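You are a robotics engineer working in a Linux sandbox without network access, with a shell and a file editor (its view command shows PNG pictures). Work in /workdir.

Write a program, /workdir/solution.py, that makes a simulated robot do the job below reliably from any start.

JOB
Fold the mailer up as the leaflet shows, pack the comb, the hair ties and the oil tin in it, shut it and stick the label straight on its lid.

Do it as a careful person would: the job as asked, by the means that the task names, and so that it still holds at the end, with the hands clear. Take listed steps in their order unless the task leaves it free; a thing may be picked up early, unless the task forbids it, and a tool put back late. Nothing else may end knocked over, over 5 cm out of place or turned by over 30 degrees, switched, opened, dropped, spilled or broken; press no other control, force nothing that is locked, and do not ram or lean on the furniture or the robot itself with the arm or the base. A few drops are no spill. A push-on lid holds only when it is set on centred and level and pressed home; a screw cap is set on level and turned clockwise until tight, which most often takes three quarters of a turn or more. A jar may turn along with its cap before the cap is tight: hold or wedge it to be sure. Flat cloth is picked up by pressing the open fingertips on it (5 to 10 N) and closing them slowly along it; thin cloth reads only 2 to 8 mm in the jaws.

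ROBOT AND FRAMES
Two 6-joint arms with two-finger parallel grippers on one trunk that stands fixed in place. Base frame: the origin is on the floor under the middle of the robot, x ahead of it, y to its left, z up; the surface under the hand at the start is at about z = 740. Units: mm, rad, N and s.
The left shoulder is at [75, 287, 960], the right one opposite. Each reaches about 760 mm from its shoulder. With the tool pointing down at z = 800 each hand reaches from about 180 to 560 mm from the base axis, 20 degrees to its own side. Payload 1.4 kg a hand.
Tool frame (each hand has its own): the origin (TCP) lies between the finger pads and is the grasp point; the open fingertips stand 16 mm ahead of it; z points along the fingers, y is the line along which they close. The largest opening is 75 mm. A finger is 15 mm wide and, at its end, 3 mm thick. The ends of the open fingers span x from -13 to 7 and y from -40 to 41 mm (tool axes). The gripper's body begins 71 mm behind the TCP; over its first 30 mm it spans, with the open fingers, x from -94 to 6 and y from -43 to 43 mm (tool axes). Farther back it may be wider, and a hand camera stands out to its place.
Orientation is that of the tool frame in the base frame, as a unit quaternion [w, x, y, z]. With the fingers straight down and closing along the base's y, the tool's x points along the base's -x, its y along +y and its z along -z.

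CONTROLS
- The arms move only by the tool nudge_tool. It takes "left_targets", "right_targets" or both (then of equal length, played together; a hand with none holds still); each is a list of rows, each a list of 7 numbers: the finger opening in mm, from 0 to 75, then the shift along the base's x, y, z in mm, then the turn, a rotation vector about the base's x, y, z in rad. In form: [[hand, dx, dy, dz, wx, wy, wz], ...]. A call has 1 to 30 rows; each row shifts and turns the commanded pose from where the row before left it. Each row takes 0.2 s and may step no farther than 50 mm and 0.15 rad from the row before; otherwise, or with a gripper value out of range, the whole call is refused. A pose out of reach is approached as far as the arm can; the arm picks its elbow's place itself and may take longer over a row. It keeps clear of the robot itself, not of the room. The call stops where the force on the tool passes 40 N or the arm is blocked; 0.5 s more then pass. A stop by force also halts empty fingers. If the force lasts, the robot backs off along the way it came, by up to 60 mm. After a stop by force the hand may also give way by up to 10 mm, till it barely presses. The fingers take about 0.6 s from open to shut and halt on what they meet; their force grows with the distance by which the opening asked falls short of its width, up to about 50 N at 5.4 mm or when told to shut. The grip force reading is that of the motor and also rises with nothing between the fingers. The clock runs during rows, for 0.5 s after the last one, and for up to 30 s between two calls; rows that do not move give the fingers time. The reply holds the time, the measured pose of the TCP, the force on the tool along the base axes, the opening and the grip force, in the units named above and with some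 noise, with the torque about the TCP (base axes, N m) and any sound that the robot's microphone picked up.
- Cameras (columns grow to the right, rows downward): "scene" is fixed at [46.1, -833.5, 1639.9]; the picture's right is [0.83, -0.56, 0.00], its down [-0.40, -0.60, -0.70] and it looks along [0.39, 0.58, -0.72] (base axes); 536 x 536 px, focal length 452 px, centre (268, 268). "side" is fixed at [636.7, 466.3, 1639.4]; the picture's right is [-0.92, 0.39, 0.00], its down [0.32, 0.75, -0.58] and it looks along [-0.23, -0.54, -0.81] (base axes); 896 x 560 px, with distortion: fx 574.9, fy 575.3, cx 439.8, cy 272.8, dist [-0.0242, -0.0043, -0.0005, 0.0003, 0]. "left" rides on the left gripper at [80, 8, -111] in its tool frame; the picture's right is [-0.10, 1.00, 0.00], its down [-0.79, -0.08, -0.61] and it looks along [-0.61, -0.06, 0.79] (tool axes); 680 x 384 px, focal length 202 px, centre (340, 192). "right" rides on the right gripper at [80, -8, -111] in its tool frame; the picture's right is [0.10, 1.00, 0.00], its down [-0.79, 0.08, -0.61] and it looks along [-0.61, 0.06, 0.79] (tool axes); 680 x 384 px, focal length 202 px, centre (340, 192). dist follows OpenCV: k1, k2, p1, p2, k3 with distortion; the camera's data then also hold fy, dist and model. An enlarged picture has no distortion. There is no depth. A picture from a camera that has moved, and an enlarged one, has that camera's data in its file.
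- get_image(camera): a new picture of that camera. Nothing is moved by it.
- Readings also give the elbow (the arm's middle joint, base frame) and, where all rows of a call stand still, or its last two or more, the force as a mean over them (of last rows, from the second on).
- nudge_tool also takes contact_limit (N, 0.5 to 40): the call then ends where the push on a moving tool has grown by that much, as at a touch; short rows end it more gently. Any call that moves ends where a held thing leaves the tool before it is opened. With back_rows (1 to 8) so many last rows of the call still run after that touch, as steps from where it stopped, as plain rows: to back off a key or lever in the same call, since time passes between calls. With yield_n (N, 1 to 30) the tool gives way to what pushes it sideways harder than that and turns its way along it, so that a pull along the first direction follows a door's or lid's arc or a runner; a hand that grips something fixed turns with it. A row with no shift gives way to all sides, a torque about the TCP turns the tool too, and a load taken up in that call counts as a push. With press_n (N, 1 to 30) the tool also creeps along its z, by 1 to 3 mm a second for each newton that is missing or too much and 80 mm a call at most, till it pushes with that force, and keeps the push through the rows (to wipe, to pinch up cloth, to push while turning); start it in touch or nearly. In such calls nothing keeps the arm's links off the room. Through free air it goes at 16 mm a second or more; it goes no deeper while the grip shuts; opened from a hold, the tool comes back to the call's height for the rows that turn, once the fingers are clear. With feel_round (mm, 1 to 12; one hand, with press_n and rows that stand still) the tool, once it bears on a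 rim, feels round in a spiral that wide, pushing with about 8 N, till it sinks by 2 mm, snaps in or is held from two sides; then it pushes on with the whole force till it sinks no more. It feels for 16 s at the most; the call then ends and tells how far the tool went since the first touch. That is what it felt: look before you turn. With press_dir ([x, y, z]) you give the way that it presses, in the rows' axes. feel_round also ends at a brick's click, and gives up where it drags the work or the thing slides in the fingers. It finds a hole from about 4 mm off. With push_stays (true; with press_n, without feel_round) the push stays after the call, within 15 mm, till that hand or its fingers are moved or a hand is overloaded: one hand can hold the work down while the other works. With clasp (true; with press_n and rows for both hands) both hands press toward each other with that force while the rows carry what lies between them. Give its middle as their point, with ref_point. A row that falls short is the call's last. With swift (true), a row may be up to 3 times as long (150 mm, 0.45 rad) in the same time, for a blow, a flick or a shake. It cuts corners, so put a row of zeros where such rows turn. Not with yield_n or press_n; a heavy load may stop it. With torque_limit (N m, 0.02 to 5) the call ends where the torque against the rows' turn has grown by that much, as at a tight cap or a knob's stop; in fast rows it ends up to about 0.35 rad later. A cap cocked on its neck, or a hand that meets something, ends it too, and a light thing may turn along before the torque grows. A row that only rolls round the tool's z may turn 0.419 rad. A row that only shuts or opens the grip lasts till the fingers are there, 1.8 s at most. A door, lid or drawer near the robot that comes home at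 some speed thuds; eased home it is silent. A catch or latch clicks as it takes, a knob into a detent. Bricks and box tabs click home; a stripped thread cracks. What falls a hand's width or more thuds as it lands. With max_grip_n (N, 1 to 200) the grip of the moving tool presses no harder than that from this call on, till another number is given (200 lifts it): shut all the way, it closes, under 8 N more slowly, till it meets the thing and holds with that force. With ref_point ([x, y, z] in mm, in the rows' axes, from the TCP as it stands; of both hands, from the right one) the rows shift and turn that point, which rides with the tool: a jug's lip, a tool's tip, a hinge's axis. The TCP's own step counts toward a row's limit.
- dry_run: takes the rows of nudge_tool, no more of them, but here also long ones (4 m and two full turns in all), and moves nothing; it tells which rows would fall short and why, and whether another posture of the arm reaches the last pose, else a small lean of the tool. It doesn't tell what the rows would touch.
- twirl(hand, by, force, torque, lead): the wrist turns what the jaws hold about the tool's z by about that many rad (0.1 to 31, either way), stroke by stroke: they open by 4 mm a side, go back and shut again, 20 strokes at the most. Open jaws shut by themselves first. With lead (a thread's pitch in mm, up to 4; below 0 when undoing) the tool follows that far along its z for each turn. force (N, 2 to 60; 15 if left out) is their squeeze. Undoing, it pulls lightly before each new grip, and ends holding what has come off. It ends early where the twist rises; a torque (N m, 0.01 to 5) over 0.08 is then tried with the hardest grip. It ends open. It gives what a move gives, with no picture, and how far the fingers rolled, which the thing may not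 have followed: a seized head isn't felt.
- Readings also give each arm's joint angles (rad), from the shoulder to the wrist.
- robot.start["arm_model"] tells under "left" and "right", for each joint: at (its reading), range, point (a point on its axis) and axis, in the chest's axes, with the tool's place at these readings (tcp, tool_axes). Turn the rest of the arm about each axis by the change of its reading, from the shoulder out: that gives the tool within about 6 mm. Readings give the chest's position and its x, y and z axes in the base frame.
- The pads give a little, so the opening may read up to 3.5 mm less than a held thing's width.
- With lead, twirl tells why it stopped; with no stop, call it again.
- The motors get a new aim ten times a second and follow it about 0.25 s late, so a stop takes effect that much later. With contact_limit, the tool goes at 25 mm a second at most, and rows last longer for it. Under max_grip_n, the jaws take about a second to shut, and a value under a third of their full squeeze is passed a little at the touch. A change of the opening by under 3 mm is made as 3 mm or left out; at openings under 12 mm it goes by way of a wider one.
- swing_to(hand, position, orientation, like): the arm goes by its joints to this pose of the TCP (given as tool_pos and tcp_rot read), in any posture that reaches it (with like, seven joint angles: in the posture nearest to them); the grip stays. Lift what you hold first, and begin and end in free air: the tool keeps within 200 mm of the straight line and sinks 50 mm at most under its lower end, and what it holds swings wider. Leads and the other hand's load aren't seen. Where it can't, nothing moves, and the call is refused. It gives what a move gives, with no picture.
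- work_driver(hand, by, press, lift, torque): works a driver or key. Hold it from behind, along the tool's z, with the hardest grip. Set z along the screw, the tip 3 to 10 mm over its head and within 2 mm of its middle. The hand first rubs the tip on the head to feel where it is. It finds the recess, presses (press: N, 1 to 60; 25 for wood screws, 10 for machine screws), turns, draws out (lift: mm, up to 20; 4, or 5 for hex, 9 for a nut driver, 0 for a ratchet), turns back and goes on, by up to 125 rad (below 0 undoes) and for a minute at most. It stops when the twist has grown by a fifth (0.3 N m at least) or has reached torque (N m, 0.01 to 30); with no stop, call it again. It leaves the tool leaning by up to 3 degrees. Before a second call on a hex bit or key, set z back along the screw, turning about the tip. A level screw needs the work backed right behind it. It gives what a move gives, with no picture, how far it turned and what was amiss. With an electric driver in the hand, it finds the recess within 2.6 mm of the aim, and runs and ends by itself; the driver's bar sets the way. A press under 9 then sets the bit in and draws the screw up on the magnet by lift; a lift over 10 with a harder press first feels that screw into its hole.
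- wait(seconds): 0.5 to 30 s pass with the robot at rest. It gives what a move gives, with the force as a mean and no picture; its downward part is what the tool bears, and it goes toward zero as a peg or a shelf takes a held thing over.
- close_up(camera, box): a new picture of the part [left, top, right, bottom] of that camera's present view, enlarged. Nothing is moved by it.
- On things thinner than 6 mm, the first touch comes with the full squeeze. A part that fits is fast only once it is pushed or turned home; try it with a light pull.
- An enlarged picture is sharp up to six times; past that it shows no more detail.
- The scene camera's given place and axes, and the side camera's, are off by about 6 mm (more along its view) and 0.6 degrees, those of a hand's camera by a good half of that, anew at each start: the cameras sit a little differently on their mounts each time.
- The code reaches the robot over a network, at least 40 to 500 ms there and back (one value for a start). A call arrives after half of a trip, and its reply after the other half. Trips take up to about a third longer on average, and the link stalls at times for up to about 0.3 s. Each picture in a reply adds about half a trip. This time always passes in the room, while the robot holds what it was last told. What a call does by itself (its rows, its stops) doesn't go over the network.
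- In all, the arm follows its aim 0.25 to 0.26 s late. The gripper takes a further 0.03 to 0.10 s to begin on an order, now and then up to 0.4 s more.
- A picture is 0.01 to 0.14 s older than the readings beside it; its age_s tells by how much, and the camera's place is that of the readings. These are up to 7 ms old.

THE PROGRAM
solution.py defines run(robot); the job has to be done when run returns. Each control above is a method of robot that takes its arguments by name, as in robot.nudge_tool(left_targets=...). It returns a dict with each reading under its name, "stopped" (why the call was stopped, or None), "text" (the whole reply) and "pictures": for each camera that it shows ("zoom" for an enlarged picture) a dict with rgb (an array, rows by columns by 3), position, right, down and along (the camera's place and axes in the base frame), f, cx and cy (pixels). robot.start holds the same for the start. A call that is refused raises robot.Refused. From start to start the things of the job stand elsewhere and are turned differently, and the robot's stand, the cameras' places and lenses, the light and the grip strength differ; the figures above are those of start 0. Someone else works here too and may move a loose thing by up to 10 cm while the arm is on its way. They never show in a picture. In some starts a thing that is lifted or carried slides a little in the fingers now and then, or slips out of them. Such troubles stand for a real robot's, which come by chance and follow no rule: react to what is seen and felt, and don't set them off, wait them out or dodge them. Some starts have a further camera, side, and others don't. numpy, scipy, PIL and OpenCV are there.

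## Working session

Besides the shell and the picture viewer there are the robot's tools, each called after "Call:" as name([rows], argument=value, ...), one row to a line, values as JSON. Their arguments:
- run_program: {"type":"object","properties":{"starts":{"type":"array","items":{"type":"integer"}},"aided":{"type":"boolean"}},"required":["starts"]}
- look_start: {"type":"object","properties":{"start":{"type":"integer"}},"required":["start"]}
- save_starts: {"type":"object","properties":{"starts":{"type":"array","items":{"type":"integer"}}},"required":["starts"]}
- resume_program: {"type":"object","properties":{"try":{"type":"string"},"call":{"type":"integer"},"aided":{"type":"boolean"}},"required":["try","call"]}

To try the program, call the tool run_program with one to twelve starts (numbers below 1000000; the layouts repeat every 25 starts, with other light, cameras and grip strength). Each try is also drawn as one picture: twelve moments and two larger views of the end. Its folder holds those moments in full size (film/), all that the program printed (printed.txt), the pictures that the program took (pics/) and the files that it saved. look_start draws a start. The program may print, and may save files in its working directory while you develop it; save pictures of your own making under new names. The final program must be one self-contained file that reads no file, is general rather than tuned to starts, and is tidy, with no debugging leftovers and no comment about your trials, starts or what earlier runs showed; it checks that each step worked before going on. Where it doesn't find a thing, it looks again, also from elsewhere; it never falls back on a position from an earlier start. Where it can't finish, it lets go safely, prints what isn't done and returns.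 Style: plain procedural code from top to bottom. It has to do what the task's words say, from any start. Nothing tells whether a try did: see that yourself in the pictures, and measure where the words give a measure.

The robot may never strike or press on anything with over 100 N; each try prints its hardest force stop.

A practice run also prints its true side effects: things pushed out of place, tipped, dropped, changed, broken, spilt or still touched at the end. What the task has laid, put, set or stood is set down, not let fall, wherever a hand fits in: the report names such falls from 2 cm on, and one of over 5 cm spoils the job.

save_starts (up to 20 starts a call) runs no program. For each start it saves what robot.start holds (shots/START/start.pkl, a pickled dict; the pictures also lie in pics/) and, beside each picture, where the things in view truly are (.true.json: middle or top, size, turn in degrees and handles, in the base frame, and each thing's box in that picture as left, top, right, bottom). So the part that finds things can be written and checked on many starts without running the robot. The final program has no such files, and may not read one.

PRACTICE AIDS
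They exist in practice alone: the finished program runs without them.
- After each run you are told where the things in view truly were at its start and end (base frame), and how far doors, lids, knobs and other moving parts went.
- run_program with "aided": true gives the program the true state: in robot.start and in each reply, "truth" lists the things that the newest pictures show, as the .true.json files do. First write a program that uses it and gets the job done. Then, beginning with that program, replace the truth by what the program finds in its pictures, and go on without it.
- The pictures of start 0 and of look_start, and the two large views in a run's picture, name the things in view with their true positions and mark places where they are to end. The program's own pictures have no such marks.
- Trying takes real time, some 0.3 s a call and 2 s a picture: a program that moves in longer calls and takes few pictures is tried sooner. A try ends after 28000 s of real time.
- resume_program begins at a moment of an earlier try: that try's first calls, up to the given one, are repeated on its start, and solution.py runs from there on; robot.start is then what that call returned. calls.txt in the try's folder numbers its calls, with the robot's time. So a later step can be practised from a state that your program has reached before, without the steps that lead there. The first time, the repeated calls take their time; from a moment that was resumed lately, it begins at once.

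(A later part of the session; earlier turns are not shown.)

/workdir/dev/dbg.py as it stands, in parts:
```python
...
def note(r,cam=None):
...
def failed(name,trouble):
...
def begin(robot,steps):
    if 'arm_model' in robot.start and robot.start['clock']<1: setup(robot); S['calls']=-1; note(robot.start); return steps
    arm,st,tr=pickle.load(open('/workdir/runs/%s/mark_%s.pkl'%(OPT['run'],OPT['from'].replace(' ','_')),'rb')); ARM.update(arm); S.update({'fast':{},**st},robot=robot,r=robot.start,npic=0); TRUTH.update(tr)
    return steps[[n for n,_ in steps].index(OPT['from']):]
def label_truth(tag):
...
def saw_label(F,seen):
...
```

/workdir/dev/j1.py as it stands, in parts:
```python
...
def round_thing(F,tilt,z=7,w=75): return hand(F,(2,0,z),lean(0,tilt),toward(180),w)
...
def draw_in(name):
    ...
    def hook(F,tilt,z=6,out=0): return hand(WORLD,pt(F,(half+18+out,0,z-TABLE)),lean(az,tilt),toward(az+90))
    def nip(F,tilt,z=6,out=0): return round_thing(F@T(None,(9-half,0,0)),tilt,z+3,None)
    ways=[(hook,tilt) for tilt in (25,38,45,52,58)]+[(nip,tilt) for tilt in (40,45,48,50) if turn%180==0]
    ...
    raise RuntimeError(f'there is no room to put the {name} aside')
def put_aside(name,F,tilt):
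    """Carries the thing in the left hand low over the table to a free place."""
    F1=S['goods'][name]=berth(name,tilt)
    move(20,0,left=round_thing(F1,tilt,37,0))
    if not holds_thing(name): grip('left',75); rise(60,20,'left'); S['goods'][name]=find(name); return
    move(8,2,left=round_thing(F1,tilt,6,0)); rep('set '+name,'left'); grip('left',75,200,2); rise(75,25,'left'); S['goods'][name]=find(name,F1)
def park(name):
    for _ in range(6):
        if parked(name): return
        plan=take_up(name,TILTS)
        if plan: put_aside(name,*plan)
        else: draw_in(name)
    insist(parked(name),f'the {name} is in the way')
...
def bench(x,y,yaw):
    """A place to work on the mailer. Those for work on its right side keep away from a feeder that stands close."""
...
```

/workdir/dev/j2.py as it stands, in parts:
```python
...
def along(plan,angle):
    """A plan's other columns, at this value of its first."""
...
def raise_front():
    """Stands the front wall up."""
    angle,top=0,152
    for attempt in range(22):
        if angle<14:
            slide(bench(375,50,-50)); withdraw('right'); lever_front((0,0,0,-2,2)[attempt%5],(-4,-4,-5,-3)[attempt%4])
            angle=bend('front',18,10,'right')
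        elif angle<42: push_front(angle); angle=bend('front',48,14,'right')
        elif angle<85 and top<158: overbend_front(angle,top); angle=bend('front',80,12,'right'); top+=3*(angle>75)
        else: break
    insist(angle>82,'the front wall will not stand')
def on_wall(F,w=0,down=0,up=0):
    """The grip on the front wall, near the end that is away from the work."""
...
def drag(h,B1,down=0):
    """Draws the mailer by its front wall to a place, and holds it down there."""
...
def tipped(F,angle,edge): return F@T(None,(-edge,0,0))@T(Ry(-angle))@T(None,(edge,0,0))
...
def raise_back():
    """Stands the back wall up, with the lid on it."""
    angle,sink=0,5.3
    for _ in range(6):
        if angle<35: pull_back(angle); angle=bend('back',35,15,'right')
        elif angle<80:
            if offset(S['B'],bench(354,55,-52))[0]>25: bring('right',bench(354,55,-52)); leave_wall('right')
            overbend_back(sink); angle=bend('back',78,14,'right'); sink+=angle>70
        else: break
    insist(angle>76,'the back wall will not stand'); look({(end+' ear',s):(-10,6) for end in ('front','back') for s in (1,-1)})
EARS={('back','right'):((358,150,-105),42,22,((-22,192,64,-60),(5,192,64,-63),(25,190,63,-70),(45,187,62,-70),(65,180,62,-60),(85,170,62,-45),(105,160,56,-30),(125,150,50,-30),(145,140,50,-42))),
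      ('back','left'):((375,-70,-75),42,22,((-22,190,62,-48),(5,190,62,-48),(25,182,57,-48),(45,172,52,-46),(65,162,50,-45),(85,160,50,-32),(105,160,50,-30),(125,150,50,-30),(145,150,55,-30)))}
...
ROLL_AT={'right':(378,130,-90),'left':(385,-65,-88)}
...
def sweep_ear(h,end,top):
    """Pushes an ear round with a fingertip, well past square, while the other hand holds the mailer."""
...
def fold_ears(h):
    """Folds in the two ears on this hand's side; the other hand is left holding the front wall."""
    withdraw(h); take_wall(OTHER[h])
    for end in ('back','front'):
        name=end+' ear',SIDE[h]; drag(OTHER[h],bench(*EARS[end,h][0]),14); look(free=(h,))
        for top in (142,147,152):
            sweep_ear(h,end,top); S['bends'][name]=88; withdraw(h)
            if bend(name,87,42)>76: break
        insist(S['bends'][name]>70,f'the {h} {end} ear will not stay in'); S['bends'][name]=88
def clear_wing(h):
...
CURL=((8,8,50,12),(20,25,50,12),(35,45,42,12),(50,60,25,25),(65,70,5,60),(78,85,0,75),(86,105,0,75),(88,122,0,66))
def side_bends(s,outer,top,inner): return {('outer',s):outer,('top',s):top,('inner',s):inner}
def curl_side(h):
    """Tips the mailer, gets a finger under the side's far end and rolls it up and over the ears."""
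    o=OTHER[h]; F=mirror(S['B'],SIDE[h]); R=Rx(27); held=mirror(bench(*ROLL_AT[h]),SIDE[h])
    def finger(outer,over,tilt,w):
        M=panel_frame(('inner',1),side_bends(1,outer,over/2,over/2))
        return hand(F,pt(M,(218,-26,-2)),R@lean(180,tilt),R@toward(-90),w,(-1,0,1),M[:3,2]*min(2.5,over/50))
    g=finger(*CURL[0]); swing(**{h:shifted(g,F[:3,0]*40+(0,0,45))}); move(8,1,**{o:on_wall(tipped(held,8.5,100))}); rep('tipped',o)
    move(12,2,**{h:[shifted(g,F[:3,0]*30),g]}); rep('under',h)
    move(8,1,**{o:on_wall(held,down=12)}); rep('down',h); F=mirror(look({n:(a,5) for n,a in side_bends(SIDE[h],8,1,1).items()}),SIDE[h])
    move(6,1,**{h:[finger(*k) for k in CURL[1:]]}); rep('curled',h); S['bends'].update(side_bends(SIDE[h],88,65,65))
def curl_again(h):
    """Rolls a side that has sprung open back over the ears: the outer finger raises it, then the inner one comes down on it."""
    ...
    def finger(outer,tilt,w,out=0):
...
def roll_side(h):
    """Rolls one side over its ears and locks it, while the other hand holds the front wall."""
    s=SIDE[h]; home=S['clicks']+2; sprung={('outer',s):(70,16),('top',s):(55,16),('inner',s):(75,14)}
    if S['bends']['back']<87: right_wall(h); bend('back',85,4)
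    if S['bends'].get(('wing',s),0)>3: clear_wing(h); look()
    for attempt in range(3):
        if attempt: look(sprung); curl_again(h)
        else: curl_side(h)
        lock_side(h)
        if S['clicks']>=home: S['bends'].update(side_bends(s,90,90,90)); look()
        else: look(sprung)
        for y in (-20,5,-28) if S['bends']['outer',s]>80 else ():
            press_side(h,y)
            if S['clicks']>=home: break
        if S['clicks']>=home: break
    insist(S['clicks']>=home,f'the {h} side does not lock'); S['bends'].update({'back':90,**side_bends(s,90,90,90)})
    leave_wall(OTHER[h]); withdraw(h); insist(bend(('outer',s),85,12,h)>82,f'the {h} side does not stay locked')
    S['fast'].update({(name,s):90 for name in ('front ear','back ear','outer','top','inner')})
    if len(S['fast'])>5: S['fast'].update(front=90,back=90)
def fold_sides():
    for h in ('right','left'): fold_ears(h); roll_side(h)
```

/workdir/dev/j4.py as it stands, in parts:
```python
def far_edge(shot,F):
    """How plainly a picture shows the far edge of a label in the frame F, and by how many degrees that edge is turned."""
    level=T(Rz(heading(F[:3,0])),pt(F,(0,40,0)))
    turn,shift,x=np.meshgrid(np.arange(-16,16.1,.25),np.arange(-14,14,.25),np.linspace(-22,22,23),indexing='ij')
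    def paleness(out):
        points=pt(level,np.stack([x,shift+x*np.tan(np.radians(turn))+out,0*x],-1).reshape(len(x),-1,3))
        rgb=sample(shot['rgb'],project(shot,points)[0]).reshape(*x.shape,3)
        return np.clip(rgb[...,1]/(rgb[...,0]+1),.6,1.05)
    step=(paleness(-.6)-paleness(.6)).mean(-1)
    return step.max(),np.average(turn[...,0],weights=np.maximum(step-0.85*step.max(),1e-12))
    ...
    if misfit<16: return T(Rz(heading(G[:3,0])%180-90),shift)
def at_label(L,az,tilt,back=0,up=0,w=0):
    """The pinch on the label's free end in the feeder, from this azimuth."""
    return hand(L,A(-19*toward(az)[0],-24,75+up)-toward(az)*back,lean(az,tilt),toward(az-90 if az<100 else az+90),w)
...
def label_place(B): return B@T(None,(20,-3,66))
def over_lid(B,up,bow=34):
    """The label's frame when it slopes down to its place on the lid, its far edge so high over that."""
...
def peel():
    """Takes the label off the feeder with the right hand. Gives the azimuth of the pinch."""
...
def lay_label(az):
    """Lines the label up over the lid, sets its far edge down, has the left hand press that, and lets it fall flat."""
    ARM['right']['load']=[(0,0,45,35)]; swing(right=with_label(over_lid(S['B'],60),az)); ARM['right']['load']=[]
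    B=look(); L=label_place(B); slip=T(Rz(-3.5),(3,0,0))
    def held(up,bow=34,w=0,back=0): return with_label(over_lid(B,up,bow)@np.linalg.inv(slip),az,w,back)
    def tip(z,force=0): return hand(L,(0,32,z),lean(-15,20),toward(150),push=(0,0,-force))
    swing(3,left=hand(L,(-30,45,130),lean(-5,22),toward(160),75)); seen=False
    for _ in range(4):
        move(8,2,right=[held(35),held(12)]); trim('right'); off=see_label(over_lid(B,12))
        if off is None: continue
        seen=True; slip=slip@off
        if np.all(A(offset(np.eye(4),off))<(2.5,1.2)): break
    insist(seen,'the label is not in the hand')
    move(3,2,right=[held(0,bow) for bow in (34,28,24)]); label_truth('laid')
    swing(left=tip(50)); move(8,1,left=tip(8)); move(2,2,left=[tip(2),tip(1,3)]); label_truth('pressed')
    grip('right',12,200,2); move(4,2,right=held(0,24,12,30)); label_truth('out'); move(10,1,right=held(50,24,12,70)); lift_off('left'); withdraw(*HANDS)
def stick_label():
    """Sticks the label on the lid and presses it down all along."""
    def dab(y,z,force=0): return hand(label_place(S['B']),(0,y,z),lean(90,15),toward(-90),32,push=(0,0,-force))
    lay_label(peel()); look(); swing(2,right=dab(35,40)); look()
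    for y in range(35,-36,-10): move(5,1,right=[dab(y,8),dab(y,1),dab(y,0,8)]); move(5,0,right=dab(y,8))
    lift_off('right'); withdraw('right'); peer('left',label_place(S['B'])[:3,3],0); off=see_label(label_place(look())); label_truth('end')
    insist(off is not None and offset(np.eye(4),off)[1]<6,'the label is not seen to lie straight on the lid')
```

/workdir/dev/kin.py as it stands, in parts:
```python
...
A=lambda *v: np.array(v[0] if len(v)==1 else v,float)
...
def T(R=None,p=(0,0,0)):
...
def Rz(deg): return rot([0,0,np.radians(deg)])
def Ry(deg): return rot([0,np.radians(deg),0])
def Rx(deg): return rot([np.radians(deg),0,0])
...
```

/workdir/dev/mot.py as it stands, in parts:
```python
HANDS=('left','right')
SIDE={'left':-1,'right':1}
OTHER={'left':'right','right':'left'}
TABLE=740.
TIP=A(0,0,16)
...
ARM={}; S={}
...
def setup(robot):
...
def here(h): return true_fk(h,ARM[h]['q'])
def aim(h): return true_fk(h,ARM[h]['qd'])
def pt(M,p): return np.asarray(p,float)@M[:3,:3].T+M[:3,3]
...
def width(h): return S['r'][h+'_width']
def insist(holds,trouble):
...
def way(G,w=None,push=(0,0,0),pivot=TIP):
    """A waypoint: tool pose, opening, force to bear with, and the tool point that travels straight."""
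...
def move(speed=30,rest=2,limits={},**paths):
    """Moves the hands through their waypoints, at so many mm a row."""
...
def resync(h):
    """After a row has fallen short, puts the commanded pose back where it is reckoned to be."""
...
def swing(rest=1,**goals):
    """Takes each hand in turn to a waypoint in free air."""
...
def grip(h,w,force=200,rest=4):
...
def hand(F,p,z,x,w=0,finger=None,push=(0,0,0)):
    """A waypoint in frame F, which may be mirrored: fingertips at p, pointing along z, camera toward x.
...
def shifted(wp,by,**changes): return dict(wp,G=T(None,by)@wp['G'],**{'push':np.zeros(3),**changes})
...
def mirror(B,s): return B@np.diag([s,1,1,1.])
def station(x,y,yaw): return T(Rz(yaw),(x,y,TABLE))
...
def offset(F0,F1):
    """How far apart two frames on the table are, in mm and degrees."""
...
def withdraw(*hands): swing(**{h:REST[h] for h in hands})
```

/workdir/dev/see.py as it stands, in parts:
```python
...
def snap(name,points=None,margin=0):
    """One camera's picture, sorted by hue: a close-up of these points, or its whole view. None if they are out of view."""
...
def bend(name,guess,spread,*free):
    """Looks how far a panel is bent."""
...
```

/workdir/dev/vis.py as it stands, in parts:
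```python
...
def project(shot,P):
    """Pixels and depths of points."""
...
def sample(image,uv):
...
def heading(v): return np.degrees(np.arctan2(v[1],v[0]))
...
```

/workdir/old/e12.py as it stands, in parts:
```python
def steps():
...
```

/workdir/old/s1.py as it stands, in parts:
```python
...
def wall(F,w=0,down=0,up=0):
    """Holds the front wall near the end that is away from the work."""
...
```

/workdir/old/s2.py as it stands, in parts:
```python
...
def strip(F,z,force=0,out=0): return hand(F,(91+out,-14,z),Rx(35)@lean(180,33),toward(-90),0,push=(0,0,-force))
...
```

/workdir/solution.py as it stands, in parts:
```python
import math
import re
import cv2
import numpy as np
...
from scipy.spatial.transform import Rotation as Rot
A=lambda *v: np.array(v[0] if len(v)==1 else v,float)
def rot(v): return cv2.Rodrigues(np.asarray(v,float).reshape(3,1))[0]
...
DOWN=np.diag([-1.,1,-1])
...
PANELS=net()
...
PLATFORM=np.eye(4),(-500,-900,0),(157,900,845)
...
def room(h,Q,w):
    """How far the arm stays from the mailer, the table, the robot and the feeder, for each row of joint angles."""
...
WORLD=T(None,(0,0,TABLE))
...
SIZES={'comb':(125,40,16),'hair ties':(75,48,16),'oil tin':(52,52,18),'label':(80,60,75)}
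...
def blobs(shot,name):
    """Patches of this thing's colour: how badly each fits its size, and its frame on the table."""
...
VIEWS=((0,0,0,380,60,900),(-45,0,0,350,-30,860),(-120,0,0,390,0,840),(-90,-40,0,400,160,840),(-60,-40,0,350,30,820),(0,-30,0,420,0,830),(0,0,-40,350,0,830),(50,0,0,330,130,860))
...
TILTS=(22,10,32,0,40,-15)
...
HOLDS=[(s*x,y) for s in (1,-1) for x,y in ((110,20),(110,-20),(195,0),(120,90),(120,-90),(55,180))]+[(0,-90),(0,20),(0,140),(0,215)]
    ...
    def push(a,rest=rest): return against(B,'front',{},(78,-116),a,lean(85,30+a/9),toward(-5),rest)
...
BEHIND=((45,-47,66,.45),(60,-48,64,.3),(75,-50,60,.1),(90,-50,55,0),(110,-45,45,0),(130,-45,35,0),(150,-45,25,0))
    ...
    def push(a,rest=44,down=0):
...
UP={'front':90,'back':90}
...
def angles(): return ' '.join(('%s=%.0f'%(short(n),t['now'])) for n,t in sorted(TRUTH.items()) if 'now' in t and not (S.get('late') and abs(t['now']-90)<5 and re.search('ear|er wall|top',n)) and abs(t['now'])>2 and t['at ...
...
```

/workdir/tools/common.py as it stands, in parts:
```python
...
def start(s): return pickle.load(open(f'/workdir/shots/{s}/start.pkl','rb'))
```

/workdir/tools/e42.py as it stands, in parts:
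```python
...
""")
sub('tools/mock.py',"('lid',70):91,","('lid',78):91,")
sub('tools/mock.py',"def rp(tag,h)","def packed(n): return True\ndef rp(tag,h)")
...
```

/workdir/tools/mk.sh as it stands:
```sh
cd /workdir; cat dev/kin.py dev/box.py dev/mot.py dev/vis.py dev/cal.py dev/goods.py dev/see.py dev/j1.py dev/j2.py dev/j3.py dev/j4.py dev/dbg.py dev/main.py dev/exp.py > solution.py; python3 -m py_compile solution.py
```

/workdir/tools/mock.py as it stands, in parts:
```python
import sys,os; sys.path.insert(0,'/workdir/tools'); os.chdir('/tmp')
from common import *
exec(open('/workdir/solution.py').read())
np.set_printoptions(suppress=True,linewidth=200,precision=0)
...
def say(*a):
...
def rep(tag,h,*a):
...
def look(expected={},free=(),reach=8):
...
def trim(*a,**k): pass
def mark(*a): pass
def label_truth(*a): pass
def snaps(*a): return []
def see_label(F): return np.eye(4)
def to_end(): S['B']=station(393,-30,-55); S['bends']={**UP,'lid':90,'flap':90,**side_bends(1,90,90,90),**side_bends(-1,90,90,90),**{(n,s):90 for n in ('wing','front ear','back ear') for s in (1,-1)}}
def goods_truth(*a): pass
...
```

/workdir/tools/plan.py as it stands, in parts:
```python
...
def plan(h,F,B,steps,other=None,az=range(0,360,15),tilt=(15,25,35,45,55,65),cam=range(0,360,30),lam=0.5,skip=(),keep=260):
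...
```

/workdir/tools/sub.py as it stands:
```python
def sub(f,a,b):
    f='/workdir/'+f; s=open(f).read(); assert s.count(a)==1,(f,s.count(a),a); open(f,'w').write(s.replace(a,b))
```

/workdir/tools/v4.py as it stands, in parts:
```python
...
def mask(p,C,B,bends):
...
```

```bash
cd /workdir && cat > /tmp/e.py <<'E'
import sys; sys.path.insert(0,'/workdir/tools')
from sub import sub
sub('dev/j2.py','''    g=finger(*CURL[0]); swing(**{h:shifted(g,F[:3,0]*40+(0,0,45))}); move(8,1,**{o:on_wall(tipped(held,8.5,100))}); rep('tipped',o)
    move(12,2,**{h:[shifted(g,F[:3,0]*30),g]}); rep('under',h)
    move(8,1,**{o:on_wall(held,down=12)}); rep('down',h); F=mirror(look({n:(a,5) for n,a in side_bends(SIDE[h],8,1,1).items()}),SIDE[h])
''','''    for tilt in (10,13,15,15):
        g=finger(*CURL[0]); swing(**{h:shifted(g,F[:3,0]*40+(0,0,45))}); move(8,1,**{o:on_wall(tipped(held,tilt,100))}); rep('tipped',o)
        move(12,2,**{h:[shifted(g,F[:3,0]*30),g]}); rep('under',h)
        move(8,1,**{o:on_wall(held,down=12)}); rep('down',h); F=mirror(look({n:(a,5) for n,a in side_bends(SIDE[h],8,3,3).items()}),SIDE[h])
        under=S['bends']['outer',SIDE[h]]>6
        if under: break
        move(10,1,**{h:shifted(g,F[:3,0]*45+(0,0,5))}); drag(o,bench(*ROLL_AT[h]),12); F=mirror(look(),SIDE[h])
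    insist(under,f'no finger gets under the {h} side')
''')
s=open('dev/j4.py').read()
a=s.index('def far_edge'); b=s.index('def at_label')
s=s[:a]+'''def pale_edge(shot,F,span):
    """How plainly a picture shows something pale to end near this span of the frame's x axis, and by how many degrees that edge is turned."""
    turn,shift,x=np.meshgrid(np.arange(-16,16.1,.25),np.arange(-14,14,.25),np.linspace(*span,23),indexing='ij')
    def paleness(out):
        points=pt(F,np.stack([x,shift+x*np.tan(np.radians(turn))+out,0*x],-1).reshape(len(x),-1,3))
        rgb=sample(shot['rgb'],project(shot,points)[0]).reshape(*x.shape,3)
        return np.clip(rgb[...,1]/(rgb[...,0]+1),.6,1.05)
    step=(paleness(-.6)-paleness(.6)).mean(-1)
    return step.max(),np.average(turn[...,0],weights=np.maximum(step-0.85*step.max(),1e-12))
def label_roll(F):
    """By how many degrees the label in the right hand dips toward its free side. That hand's camera sees it edge on."""
    shot=snap('right',F[:3,3],70); plain,roll=pale_edge(shot,F@T(Rx(-90),(0,-40,0)),(2,26)) if shot else (0,0); say('ROLL',plain*100,float(roll))
    return roll*(plain>0.11)
def see_label(F):
    """How far the label is shifted within the plane of the frame F, where it is expected, and turned as seen from above; or None."""
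    middle=station(500,0,0); flat=middle@T(None,(0,0,SIZES['label'][2]))@np.linalg.inv(F); shots=snaps(F[:3,3],70)
    seen=[patch for shot in shots for patch in blobs(dict(shot,C=flat@shot['C']),'label') if offset(middle,patch[1])[0]<30]
    misfit,G=min(seen,key=lambda patch:patch[0],default=(99,None)); saw_label(F,seen)
    shift=G[:3,3]-middle[:3,3] if misfit<16 else np.zeros(3); far_end=T(Rz(heading(F[:3,0])),pt(F,(shift[0],40,0)))
    edges={shot['name']:pale_edge(shot,far_end,(-22,22)) for shot in shots}; say('EDGES',{n:np.round(e,2).tolist() for n,e in edges.items()})
    plain,turn=edges['left'] if edges.get('left',(0,))[0]>0.14 else max(edges.values())
    if plain>0.14: return shift,turn
    if misfit<16: return shift,heading(G[:3,0])%180-90
'''+s[b:]
open('dev/j4.py','w').write(s)
sub('dev/j4.py','''        move(8,2,right=[held(35),held(12)]); trim('right'); off=see_label(over_lid(B,12))
        if off is None: continue
        seen=True; slip=slip@off
        if np.all(A(offset(np.eye(4),off))<(2.5,1.2)): break
    insist(seen,'the label is not in the hand')
    move(3,2,right=[held(0,bow) for bow in (34,28,24)]); label_truth('laid')
''','''        move(8,2,right=[held(35),held(12)]); trim('right'); F=over_lid(B,12); sight=see_label(F)
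        if sight is None: continue
        seen=True; shift,turn=sight; roll=label_roll(F); slip=slip@T(Rz((turn-roll*F[2,1])/F[2,2])@Ry(roll),shift)
        if np.linalg.norm(shift)<2.5 and abs(turn)<1.2 and abs(roll)<2: break
    insist(seen,'the label is not in the hand'); bow=np.clip(24-np.degrees(slip[2,0]),24,34)
    move(3,2,right=[held(0),held(0,bow)]); label_truth('laid')
''')
sub('dev/j4.py',"move(4,2,right=held(0,24,12,30)); label_truth('out'); move(10,1,right=held(50,24,12,70))","move(4,2,right=held(0,bow,12,30)); label_truth('out'); move(10,1,right=held(50,bow,12,70))")
sub('dev/j4.py',"""off=see_label(label_place(look())); label_truth('end')
    insist(off is not None and offset(np.eye(4),off)[1]<6,""","""sight=see_label(label_place(look())); label_truth('end')
    insist(sight and abs(sight[1])<6,""")
sub('tools/mock.py',"def see_label(F): return np.eye(4)","def see_label(F): return np.zeros(3),0\ndef label_roll(F): return float(os.environ.get('ROLL',0))*(S.setdefault('rolls',[]).append(1) or len(S['rolls'])==1)")
E
python3 /tmp/e.py && sh tools/mk.sh && sed -n '/^def lay_label/,$p' dev/j4.py && for r in 0 10 -6; do ROLL=$r V=1 python3 tools/mock.py 'to_end();stick_label()' 0 2>&1 | tail -5; done
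```

```text
def lay_label(az):
    """Lines the label up over the lid, sets its far edge down, has the left hand press that, and lets it fall flat."""
    ARM['right']['load']=[(0,0,45,35)]; swing(right=with_label(over_lid(S['B'],60),az)); ARM['right']['load']=[]
    B=look(); L=label_place(B); slip=T(Rz(-3.5),(3,0,0))
    def held(up,bow=34,w=0,back=0): return with_label(over_lid(B,up,bow)@np.linalg.inv(slip),az,w,back)
    def tip(z,force=0): return hand(L,(0,32,z),lean(-15,20),toward(150),push=(0,0,-force))
    swing(3,left=hand(L,(-30,45,130),lean(-5,22),toward(160),75)); seen=False
    for _ in range(4):
        move(8,2,right=[held(35),held(12)]); trim('right'); F=over_lid(B,12); sight=see_label(F)
        if sight is None: continue
        seen=True; shift,turn=sight; roll=label_roll(F); slip=slip@T(Rz((turn-roll*F[2,1])/F[2,2])@Ry(roll),shift)
        if np.linalg.norm(shift)<2.5 and abs(turn)<1.2 and abs(roll)<2: break
    insist(seen,'the label is not in the hand'); bow=np.clip(24-np.degrees(slip[2,0]),24,34)
    move(3,2,right=[held(0),held(0,bow)]); label_truth('laid')
    swing(left=tip(50)); move(8,1,left=tip(8)); move(2,2,left=[tip(2),tip(1,3)]); label_truth('pressed')
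    grip('right',12,200,2); move(4,2,right=held(0,bow,12,30)); label_truth('out'); move(10,1,right=held(50,bow,12,70)); lift_off('left'); withdraw(*HANDS)
def stick_label():
    """Sticks the label on the lid and presses it down all along."""
    def dab(y,z,force=0): return hand(label_place(S['B']),(0,y,z),lean(90,15),toward(-90),32,push=(0,0,-force))
    lay_label(peel()); look(); swing(2,right=dab(35,40)); look()
    for y in range(35,-36,-10): move(5,1,right=[dab(y,8),dab(y,1),dab(y,0,8)]); move(5,0,right=dab(y,8))
    lift_off('right'); withdraw('right'); peer('left',label_place(S['B'])[:3,3],0); sight=see_label(label_place(look())); label_truth('end')
    insist(sight and abs(sight[1])<6,'the label is not seen to lie straight on the lid')
layout 0
   peel (50, 57)
  peel:pinch label       r [ 19.  41. 105.  25. 147. -11.] j(20, 'r', 4) plat 151 arm 376 link (67, 'r', 'body', 'outer+') block (-7, 'r', 'tip', 'label')
  cpu 1 time 91 [array([609., -22., -86.]), array([272., 241., -31.]), array([508., 249., 157.])]
layout 0
   peel (50, 57)
  peel:pinch label       r [ 19.  41. 105.  25. 147. -11.] j(20, 'r', 4) plat 151 arm 376 link (67, 'r', 'body', 'outer+') block (-7, 'r', 'tip', 'label')
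  cpu 1 time 93 [array([609., -22., -86.]), array([272., 241., -31.]), array([508., 249., 157.])]
layout 0
   peel (50, 57)
  peel:pinch label       r [ 19.  41. 105.  25. 147. -11.] j(20, 'r', 4) plat 151 arm 376 link (67, 'r', 'body', 'outer+') block (-7, 'r', 'tip', 'label')
  cpu 1 time 93 [array([609., -22., -86.]), array([272., 241., -31.]), array([508., 249., 157.])]
```

```bash
cd /workdir && python3 --version && cat > /tmp/q.py <<'E'
import ast,collections
mods='kin box mot vis cal goods see j1 j2 j3 j4 main'.split()
src={m:open(f'dev/{m}.py').read() for m in mods}
tree=ast.parse('\n'.join(src.values()))
used=collections.Counter(n.id for n in ast.walk(tree) if isinstance(n,ast.Name) and isinstance(n.ctx,ast.Load))
for m in mods:
    t=ast.parse(src[m])
    print(m,'| nodoc:',' '.join(f.name for f in t.body if isinstance(f,ast.FunctionDef) and not ast.get_docstring(f)),'| consts:',' '.join(ast.unparse(a.targets[0]) for a in t.body if isinstance(a,ast.Assign)))
    for f in t.body:
        if isinstance(f,ast.FunctionDef):
            if not used[f.name]: print('   UNUSED',f.name)
            for g in ast.walk(f):
                if isinstance(g,ast.FunctionDef):
                    ld={n.id for n in ast.walk(g) if isinstance(n,ast.Name) and isinstance(n.ctx,ast.Load)}
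                    un={n.id for n in ast.walk(g) if isinstance(n,ast.Name) and isinstance(n.ctx,ast.Store)}-ld-{'_'}|{a.arg for a in g.args.args}-ld
                    if un: print('   unused in',f.name,g.name,un)
names={n.id for n in ast.walk(tree) if isinstance(n,ast.Name)}|{a.arg for n in ast.walk(tree) if isinstance(n,ast.arguments) for a in n.args}
print([n for n in ('vec','frame','KNOWN','JOINTS','placed','transform') if n in names])
E
python3 /tmp/q.py
```

```text
Python 3.13.15
kin | nodoc: rot rvec qmat unit T Rz Ry Rx make_arm twists jac ik pose | consts: A DOWN J
box | nodoc: quad symmetric panel_frame panel_frames hangs_on panel_at | consts: PANELS NAMES CHART (RIM, RIM_OUT, RIM_PANEL, RIM_CUT)
mot | nodoc: setup true_fk true_ik mount here aim pt mix gap take hold width insist state joint_line grip tool toward shifted rise lift_off mirror station between withdraw | consts: HANDS SIDE OTHER TABLE TIP BIAS PLAY STIFF ARM S PLATFORM WORLD REST
   UNUSED setup
vis | nodoc: cam_T rays sample disc lens nudged search_bend spread_of heading | consts: 
cal | nodoc:  | consts: 
goods | nodoc:  | consts: SIZES
see | nodoc: snaps | consts: VIEWS
j1 | nodoc: radial round_thing holds_thing parked park on_blank | consts: GOODS TILTS HOLDS
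   unused in draw_in nip {'out'}
   unused in put_aside put_aside {'F'}
j2 | nodoc: leave_wall tipped side_bends fold_sides | consts: CREASE BEHIND EARS FRONT_EAR ROLL_AT CURL
   UNUSED fold_sides
j3 | nodoc: in_mailer on_side | consts: UP
j4 | nodoc: label_place | consts: 
main | nodoc: run | consts: 
   UNUSED run
[]
```

```bash
cd /workdir && cat > dev/main.py <<'E'
def let_go():
    """Sets down or frees whatever the hands hold or press, and takes them away."""
    for h in HANDS:
        try:
            ARM[h]['load']=[]; resync(h); move(8,0,**{h:way(here(h))})
            if ARM[h]['w']==0 and width(h)>30: move(8,1,{'contact_limit':12},**{h:way(T(None,(0,0,TABLE+7-pt(here(h),TIP)[2]))@here(h))})
            grip(h,min(75,width(h)+30),200,2); move(12,0,**{h:way(aim(h)@T(None,(0,0,-50)))}); withdraw(h)
        except (RuntimeError,S['robot'].Refused) as trouble: print(f'The {h} hand stays where it is: {trouble}.')
def side_panels(h): return [(name,SIDE[h]) for name in ('back ear','front ear','outer','top','inner')]
STEPS=(('finding the things',survey,(),()),('putting the goods aside',clear_table,(),()),('the front wall',raise_front,(),['front']),('the back wall',raise_back,(),['back']),
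       ('the right side',fold_side,['right'],side_panels('right')),('the left side',fold_side,['left'],side_panels('left')),
       ('packing',pack,(),()),('the wings',fold_wings,(),[('wing',1),('wing',-1)]),('shutting the lid',shut,(),['lid','flap']),('laying the label',lay_label,(),()),('pressing the label down',press_label,(),()))
def carry_out(step,arguments,panels):
    """Does a step. If it goes wrong, lets go, looks how its panels now stand and does it once more. Gives the trouble that is left, or None."""
    trouble=None
    for _ in range(2):
        try:
            if trouble and step is not survey: look({name:(S['bends'].get(name,0),20) for name in panels},HANDS,30)
            step(*arguments); return None
        except Exception as error:
            failed(step.__name__,error)
            trouble=trouble or error; let_go()
    return trouble
def run(robot):
    """Does the whole job, step by step."""
    first=begin(robot,STEPS) #dbg
    #final setup(robot)
    for k,(name,*step) in enumerate(STEPS):
        if k<first: continue #dbg
        mark(name); trouble=carry_out(*step)
        if trouble: print(f'Stopped: {trouble}. Not done: '+', '.join(step[0] for step in STEPS[k:])+'.'); return
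    withdraw(*HANDS); mark('end')
E
cat > /tmp/e.py <<'E'
import sys; sys.path.insert(0,'/workdir/tools')
from sub import sub
sub('dev/dbg.py',"note(robot.start); return steps","note(robot.start); return 0")
sub('dev/dbg.py',"return steps[[n for n,_ in steps].index(OPT['from']):]","return [s[0] for s in steps].index(OPT.get('as',OPT['from']))")
sub('dev/j2.py',"    angle,top=0,152\n","    angle,top=S['bends'].get('front',0),152\n")
sub('dev/j2.py',"    angle,sink=0,5.3\n","    angle,sink=S['bends'].get('back',0),5.3\n")
sub('dev/j2.py',"""        name=end+' ear',SIDE[h]; drag(OTHER[h],bench(*EARS[end,h][0]),14); look(free=(h,))
        for top in (142,147,152):
            sweep_ear(h,end,top); S['bends'][name]=88; withdraw(h)
            if bend(name,87,42)>76: break
""","""        name=end+' ear',SIDE[h]; drag(OTHER[h],bench(*EARS[end,h][0]),14); look(free=(h,))
        for top in (142,147,152):
            if S['bends'][name]>76: break
            sweep_ear(h,end,top); S['bends'][name]=88; withdraw(h); bend(name,87,42)
""")
sub('dev/j2.py',"""        if attempt: look(sprung); curl_again(h)
        else: curl_side(h)
""","""        if attempt: look(sprung)
        if S['bends']['outer',s]>25: curl_again(h)
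        else: curl_side(h)
""")
sub('dev/j2.py',"""def fold_sides():
    for h in ('right','left'): fold_ears(h); roll_side(h)""","""def fold_side(h):
    \"\"\"Makes the side that is next to this hand.\"\"\"
    fold_ears(h); roll_side(h)""")
sub('dev/j4.py',"""def lay_label(az):
    \"\"\"Lines the label up over the lid, sets its far edge down, has the left hand press that, and lets it fall flat.\"\"\"
    ARM""","""def lay_label():
    \"\"\"Fetches the label, lines it up over the lid, sets its far edge down, has the left hand press that, and lets it fall flat.\"\"\"
    az=peel(); ARM""")
sub('dev/j4.py',"""def stick_label():
    \"\"\"Sticks the label on the lid and presses it down all along.\"\"\"""","""def press_label():
    \"\"\"Presses the label down all along, and checks that it lies straight.\"\"\"""")
sub('dev/j4.py',"lay_label(peel()); look();","look();")
sub('dev/j1.py',"def nip(F,tilt,z=6,out=0): return round_thing(F@T(None,(9-half,0,0)),tilt,z+3,None)","def nip(F,tilt,z=6,_=0): return round_thing(F@T(None,(9-half,0,0)),tilt,z+3,None)")
sub('dev/j1.py',"def put_aside(name,F,tilt):","def put_aside(name,tilt):")
sub('dev/j1.py',"if plan: put_aside(name,*plan)","if plan: put_aside(name,plan[1])")
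sub('tools/mock.py',"def to_end()","def fold_sides(): S['bends'].update({(n,s):0 for s in (1,-1) for n in ('outer',)}); fold_side('right'); fold_side('left')\ndef stick_label(): lay_label(); press_label()\ndef to_end()")
E
python3 /tmp/e.py; grep -n "look(\|S\['bends'\]=" dev/see.py | head; sh tools/mk.sh; python3 tools/mock.py 'clear_table,raise_front,raise_back,fold_sides,pack,fold_wings,shut,stick_label' 0 3 2>&1 | tail -20
```

```text
31:def look(expected={},free=(),reach=8):
47:    S['bends']=bends
51:    look({name:(guess,spread)},free)
101:    return offset(before,look(free=HANDS))[0]<5
layout 0
  peel:pinch label       r  j(17, 'l', 4) plat 66 arm 85 link (45, 'l', 'cam', 'outer-') block (-7, 'r', 'tip', 'label')
layout 3
  peel:pinch label       r  j(17, 'l', 4) plat 66 arm 90 link (45, 'l', 'cam', 'outer-') block (-7, 'r', 'tip', 'label')
```

```bash
cd /workdir && sed -i "s/except (RuntimeError,S\['robot'\].Refused) as trouble: print/except Exception as trouble: print/" dev/main.py && cat > tools/docs.py <<'E'
HEAD='''Folds the mailer, packs the comb, the hair ties and the oil tin, shuts it and sticks the label on its lid.

The arms and cameras are first measured in on the flat blank. From then on a model of the card is fitted to the
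pictures before and after each fold, and a fold that has not taken is done again.

Lengths are in mm, forces in N, angles in degrees (joint angles in rad). Frames are 4 x 4 matrices.
B is the mailer's frame: on the table under the middle of its base, y toward the lid, x to its right side.
F is another frame, often B mirrored so that one routine serves both sides. G is a pose of the tool.
h is a hand ('left' or 'right'), q its joint angles and w its opening.
'''
SECTIONS=dict(kin='Geometry and the arm model',box='The shape of the mailer',mot='Moving the arms',vis='Finding card in pictures',cal='Measuring the arms in',goods='Finding the goods and the label in pictures',see='Looking',j1='Making room on the table',j2='Folding the walls',j3='Packing and shutting',j4='The label',main='The job')
RENAME=dict(A='vec',T='frame',S='KNOWN',J='JOINTS',pt='placed',cam_T='camera_frame',qmat='quaternion_matrix',rot='rotation',rvec='rotation_vector',jac='jacobian',fk='forward',ik='inverse',true_fk='true_forward',true_ik='true_inverse',Rz='about_z',Ry='about_y',Rx='about_x',Rot='Rotation',seen_q='joints_at_picture')
DOC=dict(A='An array of floats, from numbers or from one sequence.',rot='The matrix of a rotation vector.',rvec='The rotation vector of a matrix.',qmat='The matrix of a quaternion [w, x, y, z].',unit='The direction of a vector.',
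T='A frame with the axes R and the origin p.',Rz='A turn about z.',Ry='A turn about y.',Rx='A turn about x.',make_arm="One arm's joints and tool, as the robot describes them.",twists="The joints' twists, as 4 x 4 matrices.",
jac="The tool's pose and how it changes with each joint.",ik='Joint angles near q that bring the tool to G, and what is left of the miss.',pose="The tool's pose as a reply reads it.",
quad="A rectangle's outline.",symmetric='An outline made from its right half.',panel_frame="A panel's frame in the mailer's, at these bends.",panel_frames="All panels' frames, with the mailer at B.",
hangs_on='Whether a panel is the other one or lies beyond it.',panel_at="The numbers of the panels at these points of the flat blank; -1 off the card.",
setup="Starts from the robot's first readings, with nothing known of the room.",true_fk='Where the tool truly is at these joint readings.',true_ik='The joint readings at which the tool is truly at G, and what is left of the miss.',
mount="The hand camera's true place on the tool.",here='Where the tool is.',aim='Where the tool is meant to be.',pt="Points given in the frame M, as they lie outside it.",mix='A pose part of the way between two, with the pivot on a straight line.',
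gap='How far apart two poses are, in mm and rad.',take="Takes in a reply's readings and sounds.",hold='Lets time pass, so that a crease takes its set.',width='The measured opening.',insist='Gives the step up unless this holds.',
state="What a hand was last told: joints, opening, push and that push's point.",joint_line='Small steps along straight lines through these joint angles.',grip='Opens or shuts a hand where it is. Gives the measured opening.',
tool="The tool's axes when it points along z with its camera toward x.",toward='The level direction of this azimuth.',shifted='A waypoint moved by a vector, without its push.',rise='Takes hands straight up.',lift_off='Eases hands off what they press, and lifts them.',
mirror='The frame with its x reversed if s is -1.',station='A frame on the table.',between='A frame on the table part of the way between two.',withdraw='Takes hands back to where they are out of the way.',
cam_T="The camera's pose that comes with a picture.",rays='The directions in which these pixels look.',sample="An image's values at these pixels.",disc='A round mask.',lens="A picture's focal length, centre and size, with the camera at C.",
nudged='A frame shifted and turned on the table.',search_bend='The bend of one panel that the pictures bear out best.',spread_of='How far x, y and yaw may be from what was expected.',heading='The azimuth of a vector.',
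snaps='The pictures of all cameras, or of the named ones, that have these points in view.',radial="The azimuth of a frame as seen from an arm's foot.",round_thing='The waypoint with the fingers on either side of a thing at F.',
holds_thing="Whether the left hand's opening is this thing's breadth.",parked='Whether a thing lies out of the way and within reach.',park='Puts one thing aside.',on_blank='The waypoint with a fingertip over this point of the flat blank.',
leave_wall='Lets go of the front wall.',tipped='The frame tipped up about a line of the table, so far from its middle.',side_bends="The bends of one side's three panels.",in_mailer="Whether a frame lies within the mailer's walls.",
on_side='The waypoint with a fingertip on the top of the right side.',label_place="The label's frame when it lies on the lid.",side_panels="The panels that make up one hand's side.")
NOTE=dict(DOWN='The tool pointing straight down.',J='The six of the seven joint readings that move.',PANELS='The blank, as a tree of flat panels.',
HANDS='The hands, and the side of the mailer (the sign of x) on which each works.',TABLE="The table's height.",TIP='The fingertips, in the tool frame.',
BIAS="For each joint: how far it sags, its backlash, and its stiffness in N mm per rad.",ARM='The state of each arm, and all that has been seen and heard so far.',PLATFORM="The robot's own stand, as a block.",WORLD="The base frame, raised to the table.",
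REST='Where the hands wait.',SIZES='Length, breadth and height of the goods; for the label, the height at which the feeder offers it.',VIEWS='Poses from which the left camera sees the blank: yaw, pitch, roll, x, y, z.',
GOODS="For each thing: the x at which it waits, its place in the mailer, and the hand's roll as it is set down.",TILTS='Tilts of the hand for taking a thing, best first.',HOLDS='Points of the blank on which a fingertip can slide it.',
CREASE="A crease's torque, in N mm per mm of its length and per degree.",BEHIND="The hand behind the back wall: the wall's bend, azimuth, tilt and the camera's dip.",
EARS="For each ear: where the mailer stands, the fingertip's place on the ear, and the hand's azimuth, tilt and roll at each bend.",ROLL_AT='Where the mailer stands while a side is rolled.',
CURL="Rolling a side: the outer wall's bend, the bend beyond it, the hand's tilt and its opening.",UP='Both walls upright.',STEPS='The steps in their order: name, routine, its arguments, and the panels that it bends.')
E
cat > tools/final.py <<'E'
"""Builds the tidy solution.py from dev/."""
import ast,io,re,sys,tokenize,collections
sys.path.insert(0,'/workdir/tools'); from docs import *
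W=118
DEBUG=set('rep rp say mark note saw tie_truth goods_truth label_truth saw_label failed'.split())
class Strip(ast.NodeTransformer):
    def visit_Expr(s,n):
        return None if isinstance(n.value,ast.Call) and getattr(n.value.func,'id','') in DEBUG else s.generic_visit(n)
    def visit_Call(s,n):
        s.generic_visit(n); return n.args[1] if getattr(n.func,'id','')=='found' else n
    def visit_Name(s,n): n.id=RENAME.get(n.id,n.id); return n
    def visit_alias(s,n):
        if n.asname in RENAME: n.asname=None
        return n
def toks(s):
    out=[]; d=0
    for t in tokenize.generate_tokens(io.StringIO(s).readline):
        if t.type in (tokenize.NEWLINE,tokenize.NL,tokenize.ENDMARKER): continue
        if t.type==tokenize.FSTRING_START: d+=100
        if t.type==tokenize.OP and t.string in ')]}': d-=1
        out.append((t.string,t.start[1],t.end[1],d,t.type))
        if t.type==tokenize.OP and t.string in '([{': d+=1
        if t.type==tokenize.FSTRING_END: d-=100
    return out
def cuts(s):
    """The places at which an expression list is best broken, and whether pieces may share lines."""
    T=toks(s); top=[(i,t) for i,t in enumerate(T) if t[3]==0]; words=[t[0] for _,t in top]
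    if 'for' in words:
        k=words.index('for'); return [t[1] for _,t in top[k:] if t[0] in ('for','if')],'for'
    lam=False; commas=[]
    for _,t in top:
        if t[0]=='lambda': lam=True
        if t[0]==':': lam=False
        if t[0]==',' and not lam and t[2]<len(s): commas.append(t[2])
    if commas: return commas,','
    for ops in (('if','else'),('or',),('and',),('<','>','<=','>=','=='),('+','-'),('|','&'),('*','/','@')):
        c=[t[1] for i,t in top if t[0] in ops and i and s[t[1]-1]==' ' and s[t[2]]==' ']
        if c: return c,ops[0]
    return [],None
def body(s,ind):
    if len(s)+ind<=W: return [' '*ind+s]
    c,kind=cuts(s)
    if not c: return bracket(s,ind)
    parts=[s[a:b].strip() for a,b in zip([0]+c,c+[len(s)])]; lines=[]; join=False
    fill=kind!='for' and (kind!=',' or max(map(len,parts))<42)
    for p in parts:
        if join and fill and len(lines[-1])+1+len(p)<=W: lines[-1]+=' '+p; continue
        tail=',' if p.endswith(',') else ''
        new=[' '*ind+p] if len(p)+ind<=W else body(p[:len(p)-len(tail)],ind+0) if kind!='for' or p is parts[0] else bracket(p,ind)
        if len(p)+ind>W: new[-1]+=tail
        lines+=new; join=len(new)==1
    return lines
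def bracket(s,ind,strict=False):
    T=toks(s); pairs=[]
    for t in T:
        if t[3]==0 and t[4]==tokenize.OP and t[0] in '([{': a=t[2]
        if t[3]==0 and t[4]==tokenize.OP and t[0] in ')]}' and t[1]>a: pairs.append((a,t[1]))
    pairs=[(a,b) for a,b in pairs if a+ind<=W and len(s)-b+ind<=W]
    if strict: pairs=[(a,b) for a,b in pairs if b-a>45 and len(s)-b<25]
    if not pairs: return None if strict else [' '*ind+s]
    a,b=max(pairs,key=lambda p:p[1]-p[0]); inner=body(s[a:b],ind+4)
    if s[a:b][0] in '([{' and inner[0].strip() in '([{' and inner[-1].strip() in ')]}':
        return [' '*ind+s[:a]+inner[0].strip()]+[l[4:] for l in inner[1:-1]]+[' '*ind+inner[-1].strip()+s[b:]]
    return [' '*ind+s[:a]]+inner+[' '*ind+s[b:]]
def line(s,ind):
    if len(s)+ind<=W: return [' '*ind+s]
    T=toks(s); eq=[t for t in T if t[3]==0 and t[0] in ('=','+=')]
    if T[0][0] in ('return','if','elif','while'): a=T[0][2]+1
    elif T[0][0]=='for': a=next(t for t in T if t[3]==0 and t[0]=='in')[2]+1
    elif eq and T[0][0]!='def': a=eq[-1][2]+1
    else: return bracket(s,ind)
    b=len(s)-(T[0][0] in ('if','elif','while','for'))
    if cuts(s[a:b])[1] not in ('if','or','and',','):
        r=bracket(s,ind,True)
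        if r: return r
    return [' '*ind+s[:a]+'(']+body(s[a:b],ind+4)+[' '*ind+')'+s[b:]]
def docstring(text,ind):
    import textwrap
    text=' '.join(text.split())
    if len(text)+ind+6<=W: return [' '*ind+'"""'+text+'"""']
    L=textwrap.wrap('"""'+text,W-ind); return [' '*ind+l for l in L]+[' '*ind+'"""']
def simple(n):
    s=ast.unparse(n)
    if isinstance(n,(ast.Assign,ast.Return)) and isinstance(n.value,ast.Tuple) and len(n.value.elts)>1 and not(isinstance(n,ast.Assign) and isinstance(n.targets[0],ast.Name) and n.targets[0].id.isupper() and len(n.targets[0].id)>2):
        v=ast.unparse(n.value); s=s[:-len(v)]+v[1:-1]
    return s
def plain(s):
    """Drops the doubled brackets round a lone generator and those that unparse puts round operands of and / or."""
    for _ in range(3):
        T=toks(s); stack=[]; drop=None
        for i,t in enumerate(T):
            if t[4]==tokenize.OP and t[0] in '([{': stack.append(i)
            elif t[4]==tokenize.OP and t[0] in ')]}':
                j=stack.pop()
                if t[0]==')' and j and i+1<len(T) and (T[j-1][0]=='(' and T[i+1][0]==')' or T[j-1][0] in ('and','or') and T[j+1][0]=='not'):
                    new=s[:T[j][1]]+s[T[j][2]:t[1]]+s[t[2]:]
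                    def dump(x): return ast.dump(ast.parse(re.sub('^elif','if',x)+(' pass' if x.endswith(':') else '')))
                    try:
                        if dump(new)==dump(s): drop=new; break
                    except SyntaxError: pass
        if not drop: break
        s=drop
    return s
def block(stmts,ind,doc=False):
    out=[]; assert stmts
    for i,n in enumerate(stmts):
        L=lambda s:line(plain(s),ind)
        if doc and i==0 and isinstance(n,ast.Expr) and isinstance(n.value,ast.Constant): out+=docstring(n.value.value,ind)
        elif isinstance(n,ast.FunctionDef):
            if ind and out and out[-1]: out.append('')
            out+=L(f'def {n.name}({ast.unparse(n.args)}):')+block(n.body,ind+4,True)+['']*bool(ind)
        elif isinstance(n,ast.If):
            word='if'
            while True:
                out+=L(f'{word} {ast.unparse(n.test)}:')+block(n.body,ind+4)
                if len(n.orelse)==1 and isinstance(n.orelse[0],ast.If): n=n.orelse[0]; word='elif'
                else: break
            if n.orelse: out+=[' '*ind+'else:']+block(n.orelse,ind+4)
        elif isinstance(n,(ast.For,ast.While)):
            head=ast.unparse(type(n)(**{**{f:getattr(n,f) for f in n._fields},'body':[ast.Pass()],'orelse':[]},lineno=0)).split('\n')[0]
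            out+=L(head)+block(n.body,ind+4); assert not n.orelse
        elif isinstance(n,ast.Try):
            out+=[' '*ind+'try:']+block(n.body,ind+4); assert not n.orelse and not n.finalbody
            for h in n.handlers: out+=[' '*ind+f'except {ast.unparse(h.type)}'+(f' as {h.name}' if h.name else '')+':']+block(h.body,ind+4)
        else: out+=L(simple(n))
    return out
def split_pairs(tree):
    """a, b = x, y becomes two statements where that is the same and the line is long."""
    for node in ast.walk(tree):
        for field in ('body','orelse'):
            stmts=getattr(node,field,None)
            if not isinstance(stmts,list): continue
            new=[]
            for n in stmts:
                if isinstance(n,ast.Assign) and len(n.targets)==1 and isinstance(n.targets[0],ast.Tuple) and isinstance(n.value,ast.Tuple) and len(ast.unparse(n))>80 and all(isinstance(t,ast.Name) for t in n.targets[0].elts) and len(n.value.elts)==len(n.targets[0].elts) and not any(isinstance(v,ast.Starred) for v in n.value.elts):
                    names={t.id for t in n.targets[0].elts}
                    if not names&{m.id for m in ast.walk(n.value) if isinstance(m,ast.Name)}:
                        new+=[ast.Assign([t],v,lineno=0) for t,v in zip(n.targets[0].elts,n.value.elts)]; continue
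                new.append(n)
            setattr(node,field,new)
text=['"""'+HEAD+'"""']; whole=[]
for m,title in SECTIONS.items():
    src=open(f'/workdir/dev/{m}.py').read()
    src=''.join(l.replace('#final ','') for l in src.splitlines(True) if '#dbg' not in l).replace("A=lambda *v: np","def A(*v): return np")
    tree=ast.parse(src); notes={}
    for n in tree.body:
        if isinstance(n,ast.FunctionDef):
            if not ast.get_docstring(n): n.body.insert(0,ast.Expr(ast.Constant(DOC[n.name])))
            n.name=RENAME.get(n.name,n.name)
        elif isinstance(n,ast.Assign): notes[id(n)]=NOTE.get(ast.unparse(n.targets[0]))
    tree=Strip().visit(tree); split_pairs(tree); whole+=tree.body; last='import'; headed=False
    for n in tree.body:
        if isinstance(n,(ast.Import,ast.ImportFrom)): text+=['']*(ast.unparse(n) in ('import math','import cv2'))+[ast.unparse(n)]; continue
        if not headed: text+=['','','# '+'-'*(W-2),'# '+title,'# '+'-'*(W-2)]; headed=True; last='head'
        kind='def' if isinstance(n,ast.FunctionDef) else 'const'; note=notes.get(id(n))
        text+=['']*(1 if last=='head' else 2 if 'def' in (kind,last) else bool(note))
        if note:
            import textwrap; text+=['# '+l for l in textwrap.wrap(note,W-2)]
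        text+=block([n],0); last=kind
out='\n'.join(text)+'\n'
def norm(stmts):
    for s in stmts:
        for n in ast.walk(s):
            if isinstance(n,ast.FunctionDef) and ast.get_docstring(n): n.body[0].value.value=' '.join(n.body[0].value.value.split())
    return [ast.dump(s) for s in stmts]
new=ast.parse(out); assert norm(new.body[1:])==norm(whole),[a[:200] for a,b in zip(norm(new.body[1:]),norm(whole)) if a!=b]
import builtins,symtable
def globs(t): return {s.get_name() for s in t.get_symbols() if s.is_global() and s.is_referenced()}|{n for c in t.get_children() for n in globs(c)}
top=symtable.symtable(out,'s','exec'); have={s.get_name() for s in top.get_symbols() if s.is_assigned() or s.is_imported()}
print('undefined',globs(top)-have-set(dir(builtins)),'unused',have-globs(top)-{'run'})
for g in ast.walk(new):
    if isinstance(g,ast.FunctionDef):
        ld={n.id for n in ast.walk(g) if isinstance(n,ast.Name) and isinstance(n.ctx,ast.Load)}
        mine={n.id for n in ast.walk(g) if isinstance(n,ast.Name) and isinstance(n.ctx,ast.Store)}|{a.arg for a in g.args.args}
        if mine-ld-{'_'}: print('unused in',g.name,mine-ld-{'_'})
        if mine&set(RENAME.values()): print('CLASH',g.name,mine&set(RENAME.values()))
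print(len(text),'lines; too long:',[i+1 for i,l in enumerate(out.split('\n')) if len(l)>W+2])
open(sys.argv[1] if sys.argv[1:] else '/workdir/solution.py','w').write(out)
E
python3 tools/final.py /tmp/final.py
```

```text
undefined {'force', 'rep', 'z'} unused {'FRONT_EAR'}
unused in run {'name'}
2838 lines; too long: []
```

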